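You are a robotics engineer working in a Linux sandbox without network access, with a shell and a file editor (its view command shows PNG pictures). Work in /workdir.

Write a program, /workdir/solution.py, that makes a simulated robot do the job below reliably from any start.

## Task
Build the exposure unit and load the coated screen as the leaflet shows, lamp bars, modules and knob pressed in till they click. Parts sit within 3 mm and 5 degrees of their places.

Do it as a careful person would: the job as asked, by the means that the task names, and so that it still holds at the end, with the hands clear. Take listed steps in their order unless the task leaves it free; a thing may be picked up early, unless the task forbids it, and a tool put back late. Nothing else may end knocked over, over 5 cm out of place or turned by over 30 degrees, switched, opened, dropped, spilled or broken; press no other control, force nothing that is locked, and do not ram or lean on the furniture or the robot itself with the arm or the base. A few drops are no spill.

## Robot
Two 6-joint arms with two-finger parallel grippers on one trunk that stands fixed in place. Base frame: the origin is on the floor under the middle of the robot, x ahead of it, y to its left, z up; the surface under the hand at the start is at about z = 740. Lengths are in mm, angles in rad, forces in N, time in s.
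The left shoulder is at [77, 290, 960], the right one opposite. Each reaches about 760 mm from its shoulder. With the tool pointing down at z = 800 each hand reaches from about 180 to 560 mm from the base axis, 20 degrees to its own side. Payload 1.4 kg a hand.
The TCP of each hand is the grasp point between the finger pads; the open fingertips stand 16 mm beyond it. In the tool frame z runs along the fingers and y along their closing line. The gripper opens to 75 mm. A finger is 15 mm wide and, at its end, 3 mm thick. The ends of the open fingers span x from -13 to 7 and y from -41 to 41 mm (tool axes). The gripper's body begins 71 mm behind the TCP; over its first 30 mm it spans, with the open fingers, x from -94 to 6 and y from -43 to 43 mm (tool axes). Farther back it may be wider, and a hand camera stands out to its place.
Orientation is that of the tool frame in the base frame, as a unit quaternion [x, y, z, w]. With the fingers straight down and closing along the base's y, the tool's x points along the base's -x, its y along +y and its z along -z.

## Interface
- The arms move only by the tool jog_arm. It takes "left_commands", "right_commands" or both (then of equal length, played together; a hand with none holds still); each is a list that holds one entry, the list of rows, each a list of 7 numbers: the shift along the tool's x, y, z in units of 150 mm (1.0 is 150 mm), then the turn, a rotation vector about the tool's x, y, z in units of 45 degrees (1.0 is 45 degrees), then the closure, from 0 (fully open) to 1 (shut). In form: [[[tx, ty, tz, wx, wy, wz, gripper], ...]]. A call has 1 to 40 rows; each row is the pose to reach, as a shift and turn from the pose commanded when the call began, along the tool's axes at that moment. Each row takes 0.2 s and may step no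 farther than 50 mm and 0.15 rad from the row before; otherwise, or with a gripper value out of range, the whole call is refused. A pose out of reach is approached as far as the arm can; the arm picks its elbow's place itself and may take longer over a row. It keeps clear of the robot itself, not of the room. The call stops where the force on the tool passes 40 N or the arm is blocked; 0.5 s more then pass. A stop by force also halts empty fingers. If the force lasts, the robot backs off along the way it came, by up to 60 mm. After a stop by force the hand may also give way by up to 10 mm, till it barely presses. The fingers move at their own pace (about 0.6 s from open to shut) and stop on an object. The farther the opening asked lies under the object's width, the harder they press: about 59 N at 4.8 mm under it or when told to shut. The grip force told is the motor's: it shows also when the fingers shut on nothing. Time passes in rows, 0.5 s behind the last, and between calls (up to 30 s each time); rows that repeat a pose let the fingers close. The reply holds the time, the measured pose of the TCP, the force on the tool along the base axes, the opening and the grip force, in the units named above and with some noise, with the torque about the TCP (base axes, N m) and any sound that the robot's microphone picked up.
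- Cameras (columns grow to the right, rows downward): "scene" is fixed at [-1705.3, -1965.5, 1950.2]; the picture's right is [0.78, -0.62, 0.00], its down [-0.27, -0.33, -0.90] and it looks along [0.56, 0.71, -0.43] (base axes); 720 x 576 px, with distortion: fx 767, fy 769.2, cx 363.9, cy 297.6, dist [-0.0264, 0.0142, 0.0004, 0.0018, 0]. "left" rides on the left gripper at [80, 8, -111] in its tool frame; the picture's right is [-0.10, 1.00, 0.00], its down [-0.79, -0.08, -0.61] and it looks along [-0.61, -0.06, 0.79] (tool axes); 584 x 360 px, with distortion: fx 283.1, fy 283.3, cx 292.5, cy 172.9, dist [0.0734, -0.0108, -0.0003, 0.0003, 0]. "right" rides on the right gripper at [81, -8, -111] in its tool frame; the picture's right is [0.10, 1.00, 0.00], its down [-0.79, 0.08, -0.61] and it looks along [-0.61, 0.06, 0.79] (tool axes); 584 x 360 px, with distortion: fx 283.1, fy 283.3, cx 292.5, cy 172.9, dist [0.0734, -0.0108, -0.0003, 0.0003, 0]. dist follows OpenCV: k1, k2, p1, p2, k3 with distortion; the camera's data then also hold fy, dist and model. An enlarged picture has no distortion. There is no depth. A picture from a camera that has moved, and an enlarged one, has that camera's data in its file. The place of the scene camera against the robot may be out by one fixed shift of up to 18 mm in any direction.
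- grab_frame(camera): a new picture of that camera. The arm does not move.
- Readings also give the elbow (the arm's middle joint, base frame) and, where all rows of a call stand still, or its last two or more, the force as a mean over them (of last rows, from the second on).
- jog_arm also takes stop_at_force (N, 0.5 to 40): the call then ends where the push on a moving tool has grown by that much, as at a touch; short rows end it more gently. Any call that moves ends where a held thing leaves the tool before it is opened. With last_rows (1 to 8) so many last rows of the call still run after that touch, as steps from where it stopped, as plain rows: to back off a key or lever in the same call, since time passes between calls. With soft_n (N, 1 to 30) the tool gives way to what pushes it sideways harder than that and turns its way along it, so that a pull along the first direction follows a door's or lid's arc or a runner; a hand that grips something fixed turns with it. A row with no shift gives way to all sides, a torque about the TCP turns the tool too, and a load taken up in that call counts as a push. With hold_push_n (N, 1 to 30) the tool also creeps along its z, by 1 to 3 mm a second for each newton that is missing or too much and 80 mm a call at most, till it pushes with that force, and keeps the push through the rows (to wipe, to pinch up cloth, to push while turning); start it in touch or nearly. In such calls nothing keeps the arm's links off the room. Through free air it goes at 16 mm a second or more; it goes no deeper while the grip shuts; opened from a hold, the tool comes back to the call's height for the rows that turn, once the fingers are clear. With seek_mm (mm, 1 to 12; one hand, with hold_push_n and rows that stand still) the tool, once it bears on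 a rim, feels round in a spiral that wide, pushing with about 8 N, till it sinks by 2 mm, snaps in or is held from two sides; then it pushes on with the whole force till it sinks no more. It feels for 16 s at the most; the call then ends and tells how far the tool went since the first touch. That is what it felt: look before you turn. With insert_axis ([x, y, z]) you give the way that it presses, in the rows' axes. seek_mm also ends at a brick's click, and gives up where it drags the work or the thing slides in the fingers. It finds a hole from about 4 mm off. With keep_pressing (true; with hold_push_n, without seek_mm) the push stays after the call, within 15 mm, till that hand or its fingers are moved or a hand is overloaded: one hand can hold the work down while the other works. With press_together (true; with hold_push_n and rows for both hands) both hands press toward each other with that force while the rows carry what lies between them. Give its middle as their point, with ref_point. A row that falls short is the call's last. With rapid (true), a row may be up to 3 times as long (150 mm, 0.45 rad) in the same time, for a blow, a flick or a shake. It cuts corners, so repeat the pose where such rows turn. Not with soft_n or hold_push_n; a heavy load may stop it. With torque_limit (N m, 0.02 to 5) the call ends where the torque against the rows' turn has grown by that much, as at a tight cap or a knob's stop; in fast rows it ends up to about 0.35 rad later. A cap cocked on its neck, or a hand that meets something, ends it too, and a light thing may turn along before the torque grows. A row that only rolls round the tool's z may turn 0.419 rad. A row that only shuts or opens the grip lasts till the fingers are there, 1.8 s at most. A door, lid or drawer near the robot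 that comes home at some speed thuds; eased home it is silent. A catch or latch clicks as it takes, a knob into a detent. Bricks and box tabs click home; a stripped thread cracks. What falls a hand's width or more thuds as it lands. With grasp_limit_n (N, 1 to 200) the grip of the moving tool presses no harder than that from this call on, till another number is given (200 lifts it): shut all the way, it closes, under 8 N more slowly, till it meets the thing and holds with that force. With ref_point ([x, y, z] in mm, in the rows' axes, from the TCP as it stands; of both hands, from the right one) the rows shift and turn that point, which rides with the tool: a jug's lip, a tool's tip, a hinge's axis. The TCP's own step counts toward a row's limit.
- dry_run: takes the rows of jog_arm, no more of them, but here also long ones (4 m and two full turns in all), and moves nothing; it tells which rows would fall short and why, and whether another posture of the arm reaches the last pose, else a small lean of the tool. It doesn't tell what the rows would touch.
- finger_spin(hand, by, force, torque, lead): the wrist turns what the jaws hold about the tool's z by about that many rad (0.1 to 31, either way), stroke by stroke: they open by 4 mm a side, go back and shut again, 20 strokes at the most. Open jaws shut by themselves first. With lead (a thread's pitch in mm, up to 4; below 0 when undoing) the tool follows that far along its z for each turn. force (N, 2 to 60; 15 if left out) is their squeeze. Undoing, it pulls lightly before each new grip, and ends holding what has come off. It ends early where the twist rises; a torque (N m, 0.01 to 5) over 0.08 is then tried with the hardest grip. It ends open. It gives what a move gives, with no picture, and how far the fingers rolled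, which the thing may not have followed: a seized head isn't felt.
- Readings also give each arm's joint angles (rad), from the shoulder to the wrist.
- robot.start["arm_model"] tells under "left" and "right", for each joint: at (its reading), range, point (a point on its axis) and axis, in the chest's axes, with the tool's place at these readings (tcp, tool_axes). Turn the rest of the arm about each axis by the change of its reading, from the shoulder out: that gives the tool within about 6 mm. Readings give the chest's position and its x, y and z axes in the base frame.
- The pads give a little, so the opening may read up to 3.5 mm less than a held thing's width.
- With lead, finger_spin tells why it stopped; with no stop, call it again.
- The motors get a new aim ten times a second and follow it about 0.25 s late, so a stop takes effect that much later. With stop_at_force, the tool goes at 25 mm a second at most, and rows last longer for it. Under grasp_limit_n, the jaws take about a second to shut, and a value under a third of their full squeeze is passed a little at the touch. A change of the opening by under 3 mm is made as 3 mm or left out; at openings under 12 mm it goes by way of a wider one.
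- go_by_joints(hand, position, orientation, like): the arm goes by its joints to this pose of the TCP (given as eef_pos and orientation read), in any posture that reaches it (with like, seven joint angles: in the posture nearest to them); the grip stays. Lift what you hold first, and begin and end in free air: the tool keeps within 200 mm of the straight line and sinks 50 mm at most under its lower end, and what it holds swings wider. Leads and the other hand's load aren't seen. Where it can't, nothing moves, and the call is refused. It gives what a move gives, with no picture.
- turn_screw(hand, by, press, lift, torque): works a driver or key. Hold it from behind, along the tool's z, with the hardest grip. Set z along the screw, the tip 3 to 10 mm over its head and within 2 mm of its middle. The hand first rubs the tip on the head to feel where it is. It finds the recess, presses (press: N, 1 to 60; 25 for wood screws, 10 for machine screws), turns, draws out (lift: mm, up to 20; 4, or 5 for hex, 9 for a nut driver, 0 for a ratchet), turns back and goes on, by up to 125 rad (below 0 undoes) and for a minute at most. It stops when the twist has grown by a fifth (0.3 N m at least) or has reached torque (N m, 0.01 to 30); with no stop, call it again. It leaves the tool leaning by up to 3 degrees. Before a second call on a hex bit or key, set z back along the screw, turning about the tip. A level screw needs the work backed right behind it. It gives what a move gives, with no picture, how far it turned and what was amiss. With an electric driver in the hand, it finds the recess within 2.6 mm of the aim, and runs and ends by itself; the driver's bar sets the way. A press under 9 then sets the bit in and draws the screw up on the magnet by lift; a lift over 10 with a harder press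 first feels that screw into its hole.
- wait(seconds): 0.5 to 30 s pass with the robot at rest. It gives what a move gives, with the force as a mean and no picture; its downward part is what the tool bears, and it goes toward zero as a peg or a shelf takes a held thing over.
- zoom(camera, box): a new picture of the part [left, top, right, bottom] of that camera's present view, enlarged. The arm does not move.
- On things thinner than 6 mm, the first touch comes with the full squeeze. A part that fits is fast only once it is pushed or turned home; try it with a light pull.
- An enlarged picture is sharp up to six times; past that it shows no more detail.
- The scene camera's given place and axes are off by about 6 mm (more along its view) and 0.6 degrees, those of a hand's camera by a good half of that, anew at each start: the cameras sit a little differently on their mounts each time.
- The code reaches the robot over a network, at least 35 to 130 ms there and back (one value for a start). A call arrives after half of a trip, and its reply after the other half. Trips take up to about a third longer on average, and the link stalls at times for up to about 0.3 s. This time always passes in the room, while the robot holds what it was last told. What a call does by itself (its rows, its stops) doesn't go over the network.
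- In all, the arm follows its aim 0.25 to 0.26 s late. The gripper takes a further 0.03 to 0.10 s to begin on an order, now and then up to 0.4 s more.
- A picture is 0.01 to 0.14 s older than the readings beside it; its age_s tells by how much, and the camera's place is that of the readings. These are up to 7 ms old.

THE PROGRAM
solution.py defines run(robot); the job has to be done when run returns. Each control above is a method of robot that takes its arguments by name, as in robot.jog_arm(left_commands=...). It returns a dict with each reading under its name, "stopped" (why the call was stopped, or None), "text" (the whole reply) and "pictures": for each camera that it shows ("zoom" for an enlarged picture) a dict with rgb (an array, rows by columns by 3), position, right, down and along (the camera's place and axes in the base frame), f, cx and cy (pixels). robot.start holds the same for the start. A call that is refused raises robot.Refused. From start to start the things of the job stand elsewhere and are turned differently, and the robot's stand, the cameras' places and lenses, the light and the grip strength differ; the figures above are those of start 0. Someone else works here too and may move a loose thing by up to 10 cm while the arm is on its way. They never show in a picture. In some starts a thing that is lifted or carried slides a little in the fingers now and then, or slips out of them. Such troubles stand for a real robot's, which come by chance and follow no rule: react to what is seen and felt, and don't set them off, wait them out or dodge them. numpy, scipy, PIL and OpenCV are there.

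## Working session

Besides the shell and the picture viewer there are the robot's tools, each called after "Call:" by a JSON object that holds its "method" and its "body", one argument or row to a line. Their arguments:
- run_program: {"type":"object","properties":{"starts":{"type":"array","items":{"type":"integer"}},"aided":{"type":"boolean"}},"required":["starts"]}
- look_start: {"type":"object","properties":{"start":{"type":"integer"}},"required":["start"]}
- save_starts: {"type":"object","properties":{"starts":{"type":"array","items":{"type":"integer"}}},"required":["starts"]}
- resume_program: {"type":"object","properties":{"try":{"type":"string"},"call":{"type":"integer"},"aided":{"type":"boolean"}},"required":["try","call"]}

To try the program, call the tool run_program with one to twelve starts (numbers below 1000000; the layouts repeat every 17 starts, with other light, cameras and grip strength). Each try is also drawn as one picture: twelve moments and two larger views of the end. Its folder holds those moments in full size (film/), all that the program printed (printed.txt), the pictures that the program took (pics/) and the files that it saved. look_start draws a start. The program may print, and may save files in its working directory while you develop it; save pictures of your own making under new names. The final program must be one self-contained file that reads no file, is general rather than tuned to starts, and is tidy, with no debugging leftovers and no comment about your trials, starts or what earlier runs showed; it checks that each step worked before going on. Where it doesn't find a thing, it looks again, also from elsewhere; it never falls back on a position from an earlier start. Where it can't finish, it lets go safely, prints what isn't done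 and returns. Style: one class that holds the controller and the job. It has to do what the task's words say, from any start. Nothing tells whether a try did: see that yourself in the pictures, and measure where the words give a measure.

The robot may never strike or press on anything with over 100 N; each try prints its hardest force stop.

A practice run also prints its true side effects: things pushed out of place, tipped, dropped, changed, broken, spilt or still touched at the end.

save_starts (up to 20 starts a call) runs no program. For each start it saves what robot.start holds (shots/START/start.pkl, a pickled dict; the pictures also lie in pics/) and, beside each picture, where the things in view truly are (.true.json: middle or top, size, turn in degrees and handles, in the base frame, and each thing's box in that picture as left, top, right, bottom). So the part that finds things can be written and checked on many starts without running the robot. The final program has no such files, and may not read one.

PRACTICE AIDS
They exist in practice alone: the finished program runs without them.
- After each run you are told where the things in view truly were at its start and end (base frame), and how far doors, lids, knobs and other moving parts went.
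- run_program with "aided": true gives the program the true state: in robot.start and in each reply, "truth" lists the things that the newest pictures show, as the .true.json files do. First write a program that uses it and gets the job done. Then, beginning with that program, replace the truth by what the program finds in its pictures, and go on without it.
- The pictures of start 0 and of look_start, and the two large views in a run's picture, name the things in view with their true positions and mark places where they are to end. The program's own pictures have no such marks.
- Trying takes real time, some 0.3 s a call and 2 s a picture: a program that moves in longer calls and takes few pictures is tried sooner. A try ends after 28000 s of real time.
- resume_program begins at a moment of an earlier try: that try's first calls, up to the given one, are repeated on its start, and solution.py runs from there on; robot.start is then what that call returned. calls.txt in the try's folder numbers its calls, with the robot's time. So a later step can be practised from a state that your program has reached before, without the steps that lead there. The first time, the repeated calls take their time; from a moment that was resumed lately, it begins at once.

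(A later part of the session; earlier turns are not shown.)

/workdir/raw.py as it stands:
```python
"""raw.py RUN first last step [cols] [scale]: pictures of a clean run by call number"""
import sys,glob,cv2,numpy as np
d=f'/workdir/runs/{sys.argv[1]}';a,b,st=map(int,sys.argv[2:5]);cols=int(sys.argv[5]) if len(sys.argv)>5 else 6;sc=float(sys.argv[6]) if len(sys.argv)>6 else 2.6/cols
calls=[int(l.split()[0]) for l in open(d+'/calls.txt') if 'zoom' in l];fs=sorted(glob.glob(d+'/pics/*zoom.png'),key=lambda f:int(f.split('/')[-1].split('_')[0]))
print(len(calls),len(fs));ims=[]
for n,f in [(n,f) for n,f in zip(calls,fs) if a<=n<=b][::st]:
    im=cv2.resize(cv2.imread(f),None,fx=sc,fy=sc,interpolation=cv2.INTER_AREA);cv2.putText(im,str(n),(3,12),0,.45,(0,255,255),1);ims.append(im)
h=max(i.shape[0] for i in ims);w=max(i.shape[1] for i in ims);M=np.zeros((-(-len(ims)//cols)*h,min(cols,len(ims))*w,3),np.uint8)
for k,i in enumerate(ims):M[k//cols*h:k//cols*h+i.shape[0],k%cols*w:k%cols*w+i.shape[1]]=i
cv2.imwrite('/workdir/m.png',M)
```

View /workdir/runs/051_start405/film.png

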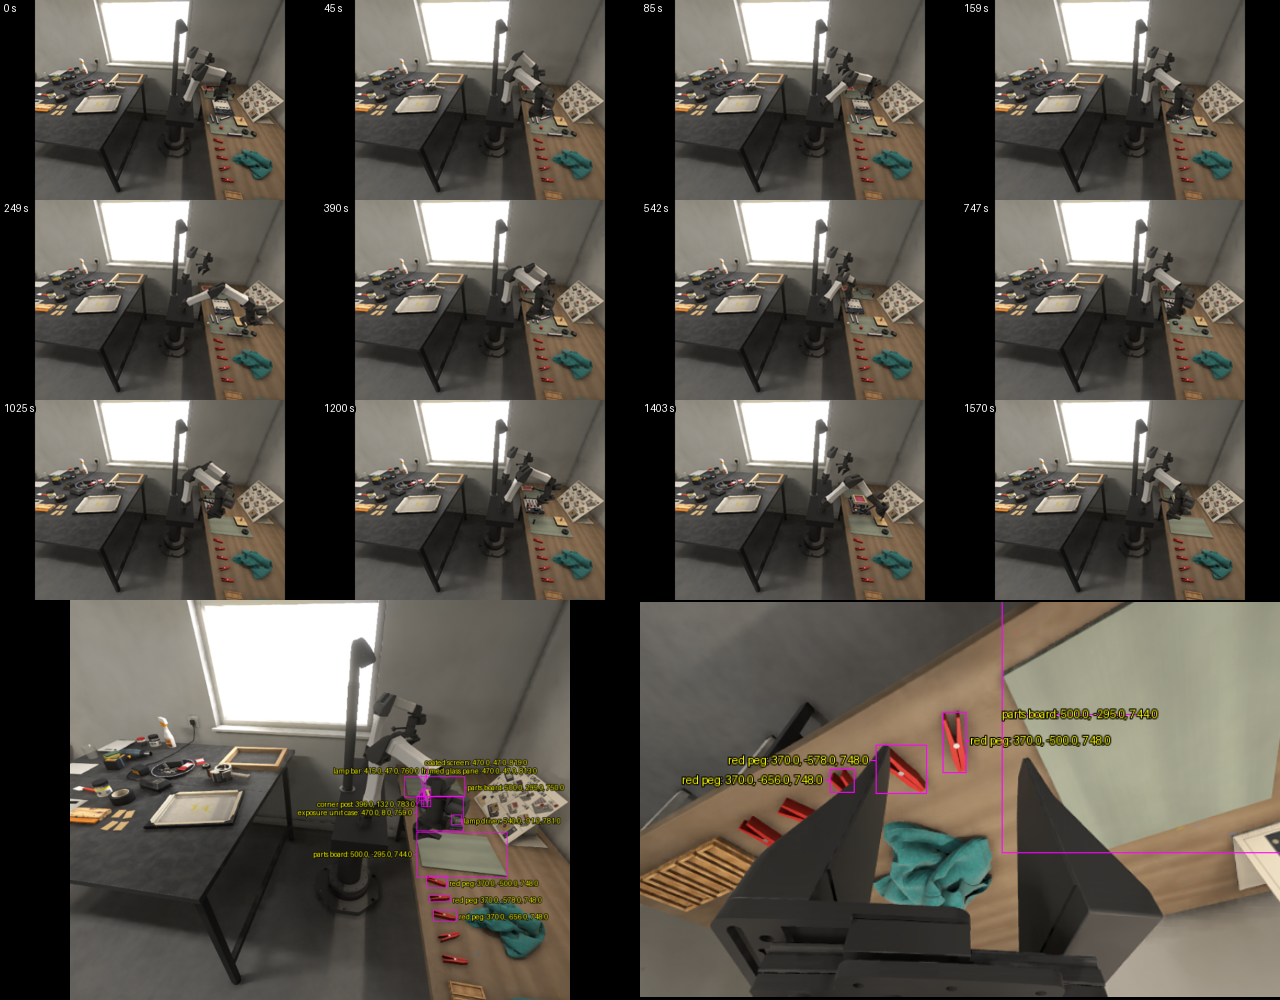

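```bash
cd /workdir && cat > last.py <<'P'
import sys,glob,cv2,numpy as np
run=sys.argv[1]; starts=sys.argv[2].split(','); rows=[]
for s in starts:
    fs=sorted(glob.glob(f'runs/{run}_start{s}/pics/*zoom.png'),key=lambda f:int(f.split('/')[-1].split('_')[0]))[-3:]
    ims=[cv2.resize(cv2.imread(f),(520,320),interpolation=cv2.INTER_AREA) for f in fs]
    cv2.putText(ims[0],s,(5,22),0,.8,(0,255,255),2); rows.append(np.hstack(ims))
cv2.imwrite(sys.argv[3],np.vstack(rows))
P
python3 last.py 051 400,401,402,403 m.png; python3 last.py 051 404,405,406,407 m2.png; python3 last.py 051 408,409,410,411 m3.png
```

```text
(no output)
```

View /workdir/m.png

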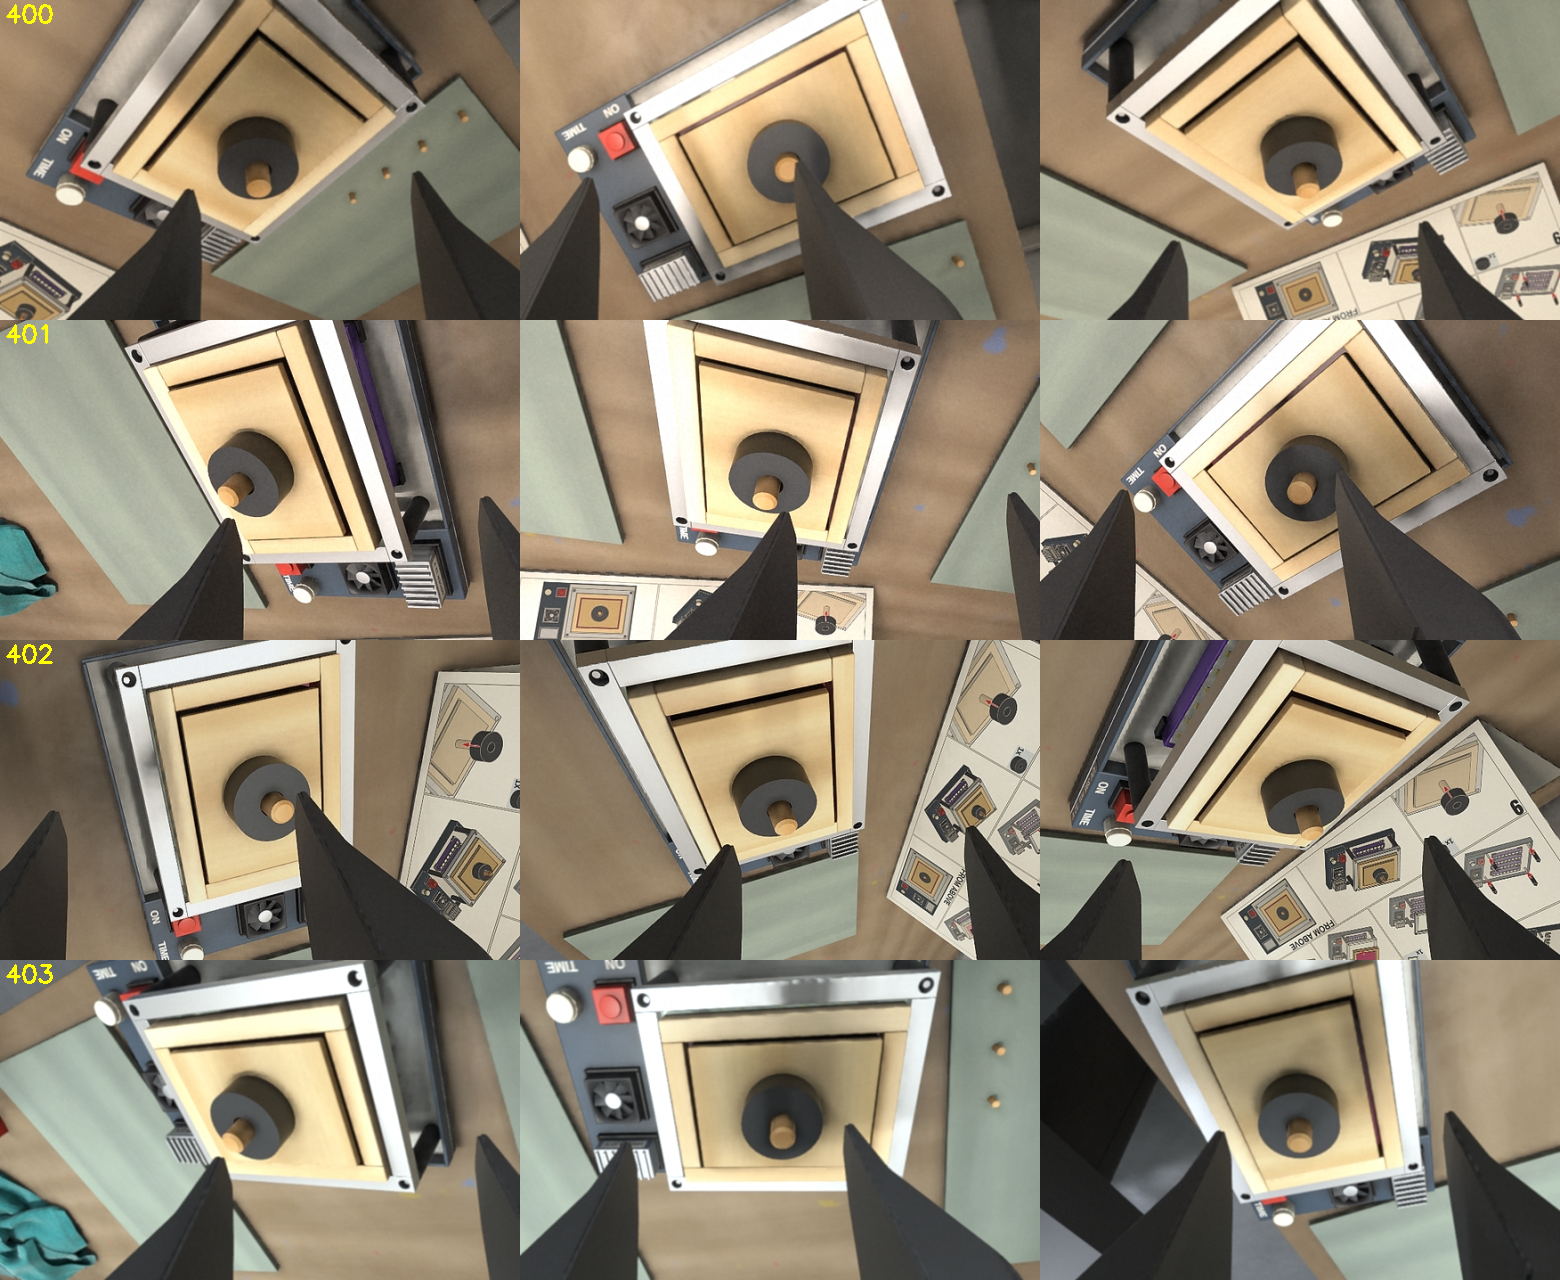

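View /workdir/m2.png

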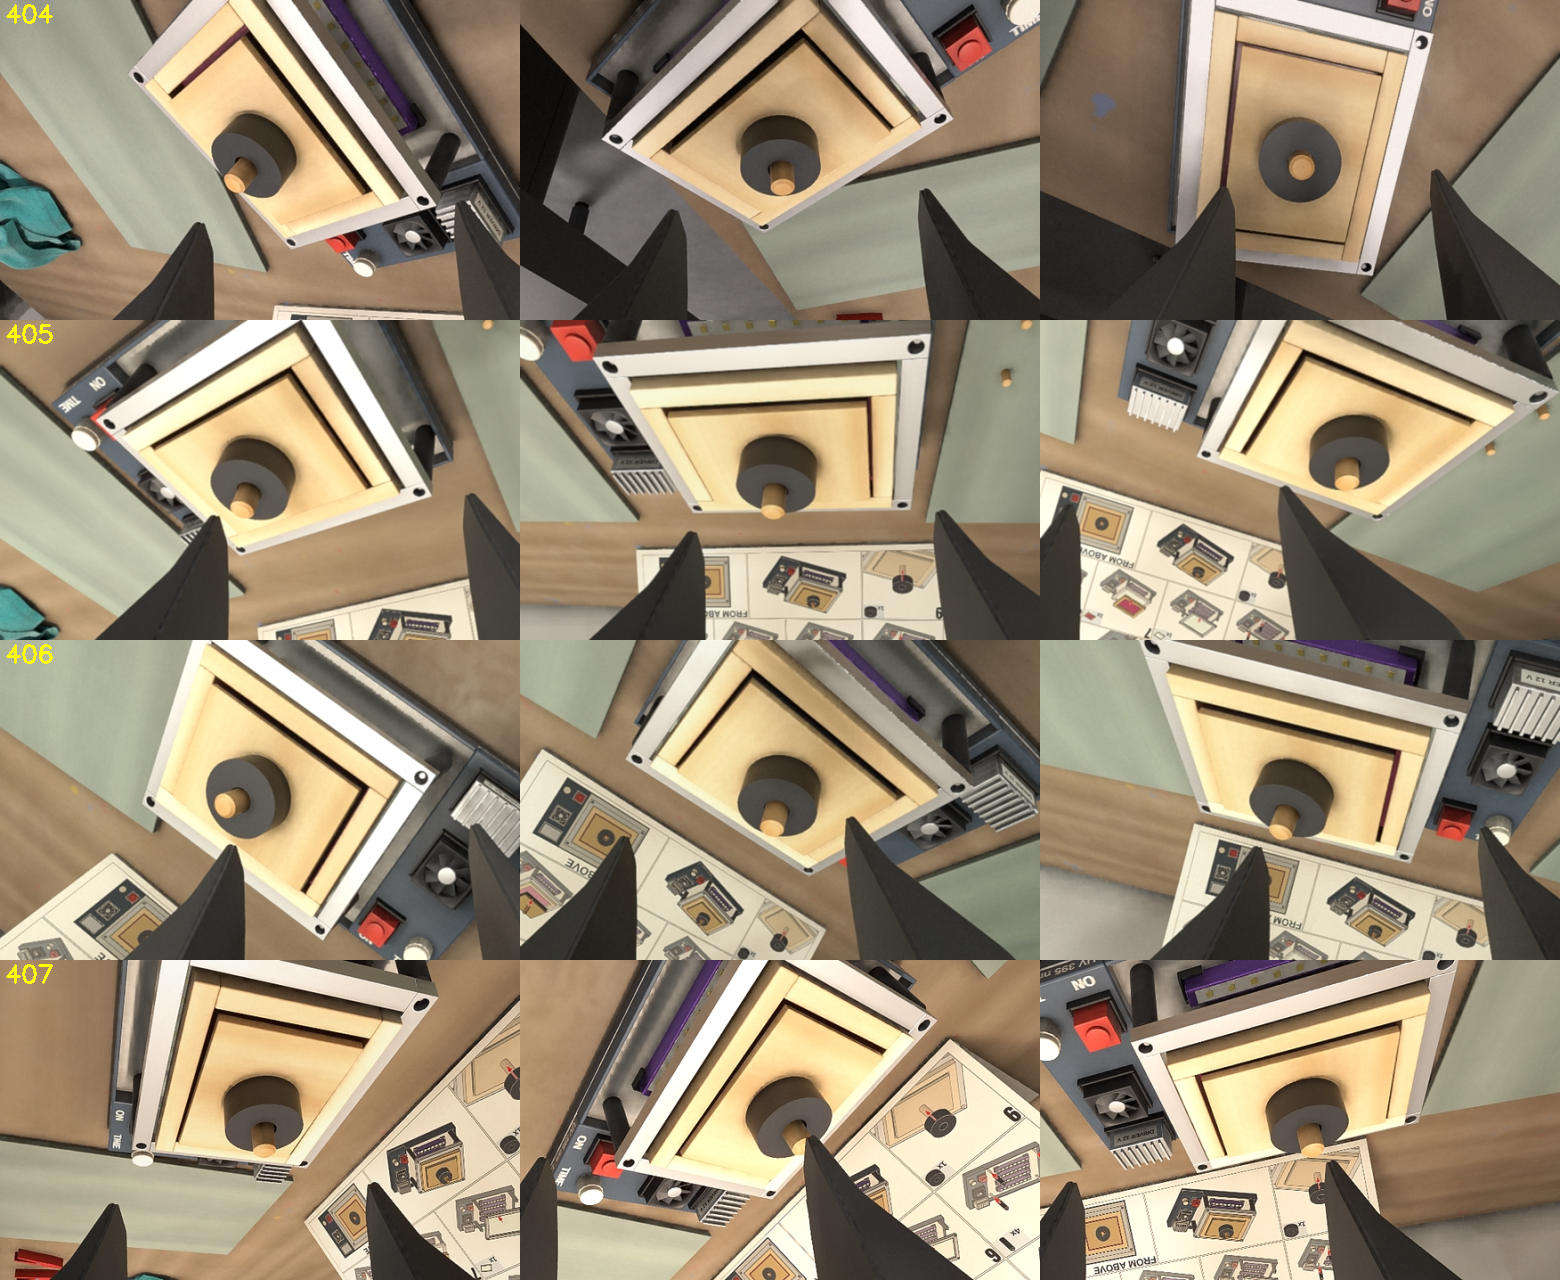

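View /workdir/m3.png

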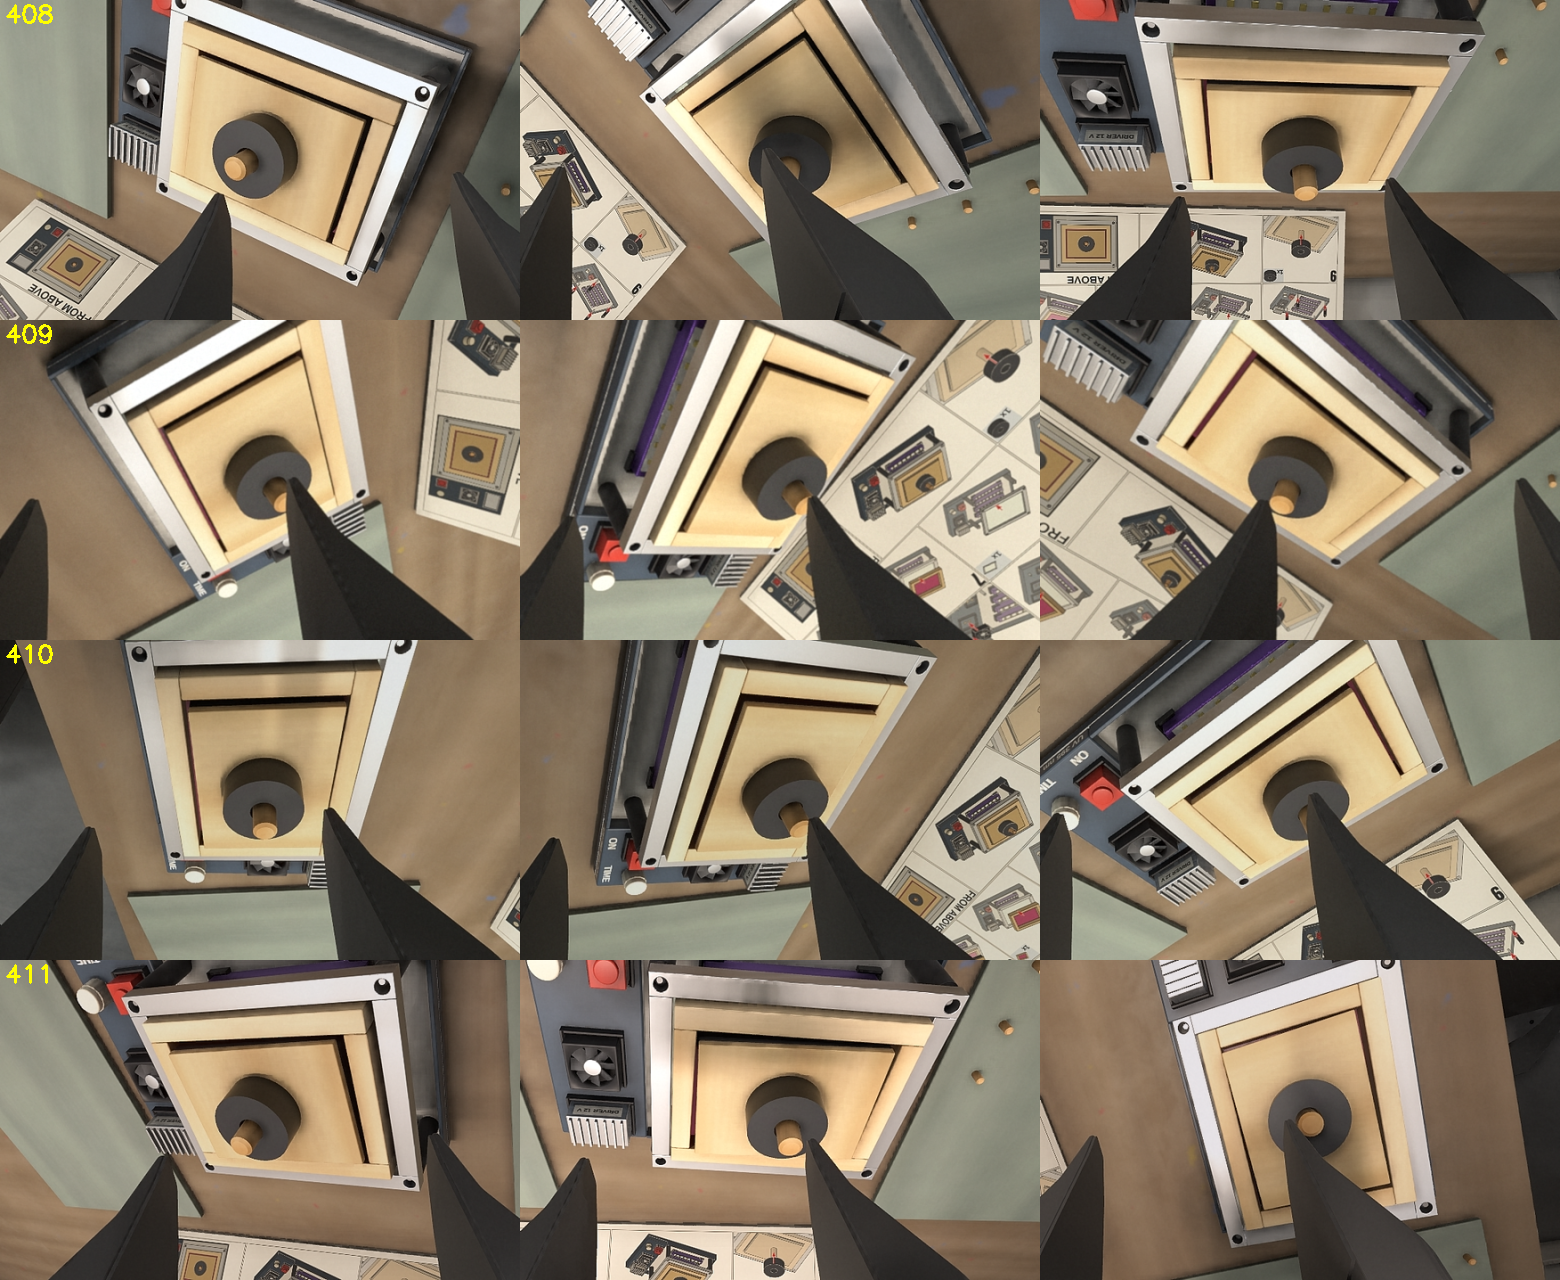

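```bash
cd /workdir && cat > prepane.py <<'P'
"""picks, per run, the late picture with most purple bar pixels (before the screen goes on)"""
import sys,glob,cv2,numpy as np
run=sys.argv[1]; ims=[]
for s in sys.argv[2].split(','):
    fs=sorted(glob.glob(f'runs/{run}_start{s}/pics/*zoom.png'),key=lambda f:int(f.split('/')[-1].split('_')[0]))
    best=(-1,None)
    for f in fs[int(len(fs)*.6):int(len(fs)*.92)]:
        im=cv2.imread(f); h=cv2.cvtColor(im,cv2.COLOR_BGR2HSV)
        p=((h[...,0]>122)&(h[...,0]<142)&(h[...,1]>90)).sum(); r=(((h[...,0]<5)|(h[...,0]>176))&(h[...,1]>140)&(h[...,2]>100)).sum()
        pink=((h[...,0]>155)&(h[...,0]<175)&(h[...,1]>120)).sum()
        sc=min(p,6000)*(150<r<4000)*(pink<300)+int(f.split('/')[-1].split('_')[0])*8*(p>1500)*(150<r<4000)*(pink<300)
        if sc>best[0]: best=(sc,f)
    im=cv2.resize(cv2.imread(best[1]),(520,320),interpolation=cv2.INTER_AREA); cv2.putText(im,s+' '+best[1].split('/')[-1][:4],(5,22),0,.7,(0,255,255),2); ims.append(im)
while len(ims)%3: ims.append(ims[0]*0)
cv2.imwrite('m.png',np.vstack([np.hstack(ims[k:k+3]) for k in range(0,len(ims),3)]))
P
python3 prepane.py 051 404,405,408,409,410,400
```

```text
(no output)
```

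View /workdir/m.png

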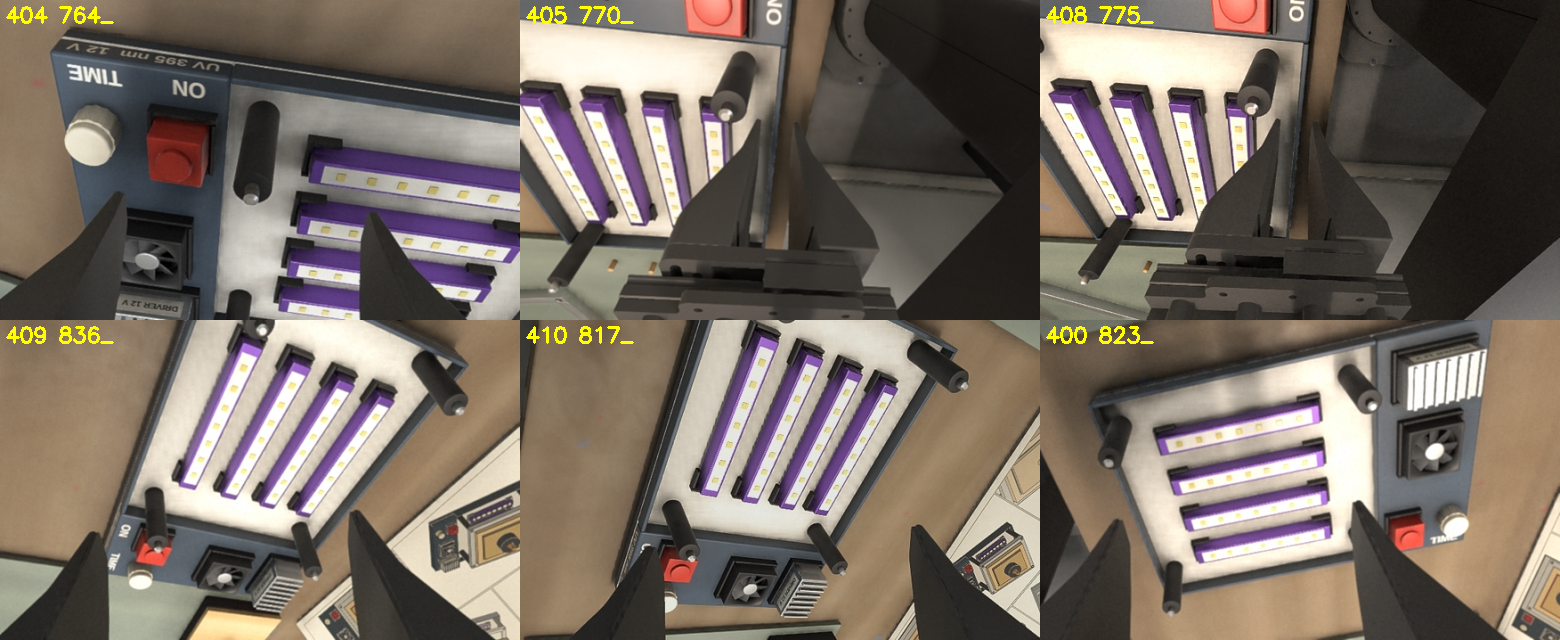

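```bash
cd /workdir && python3 raw.py 051_start408 770 964 6 4 .6
```

```text
295 295
```

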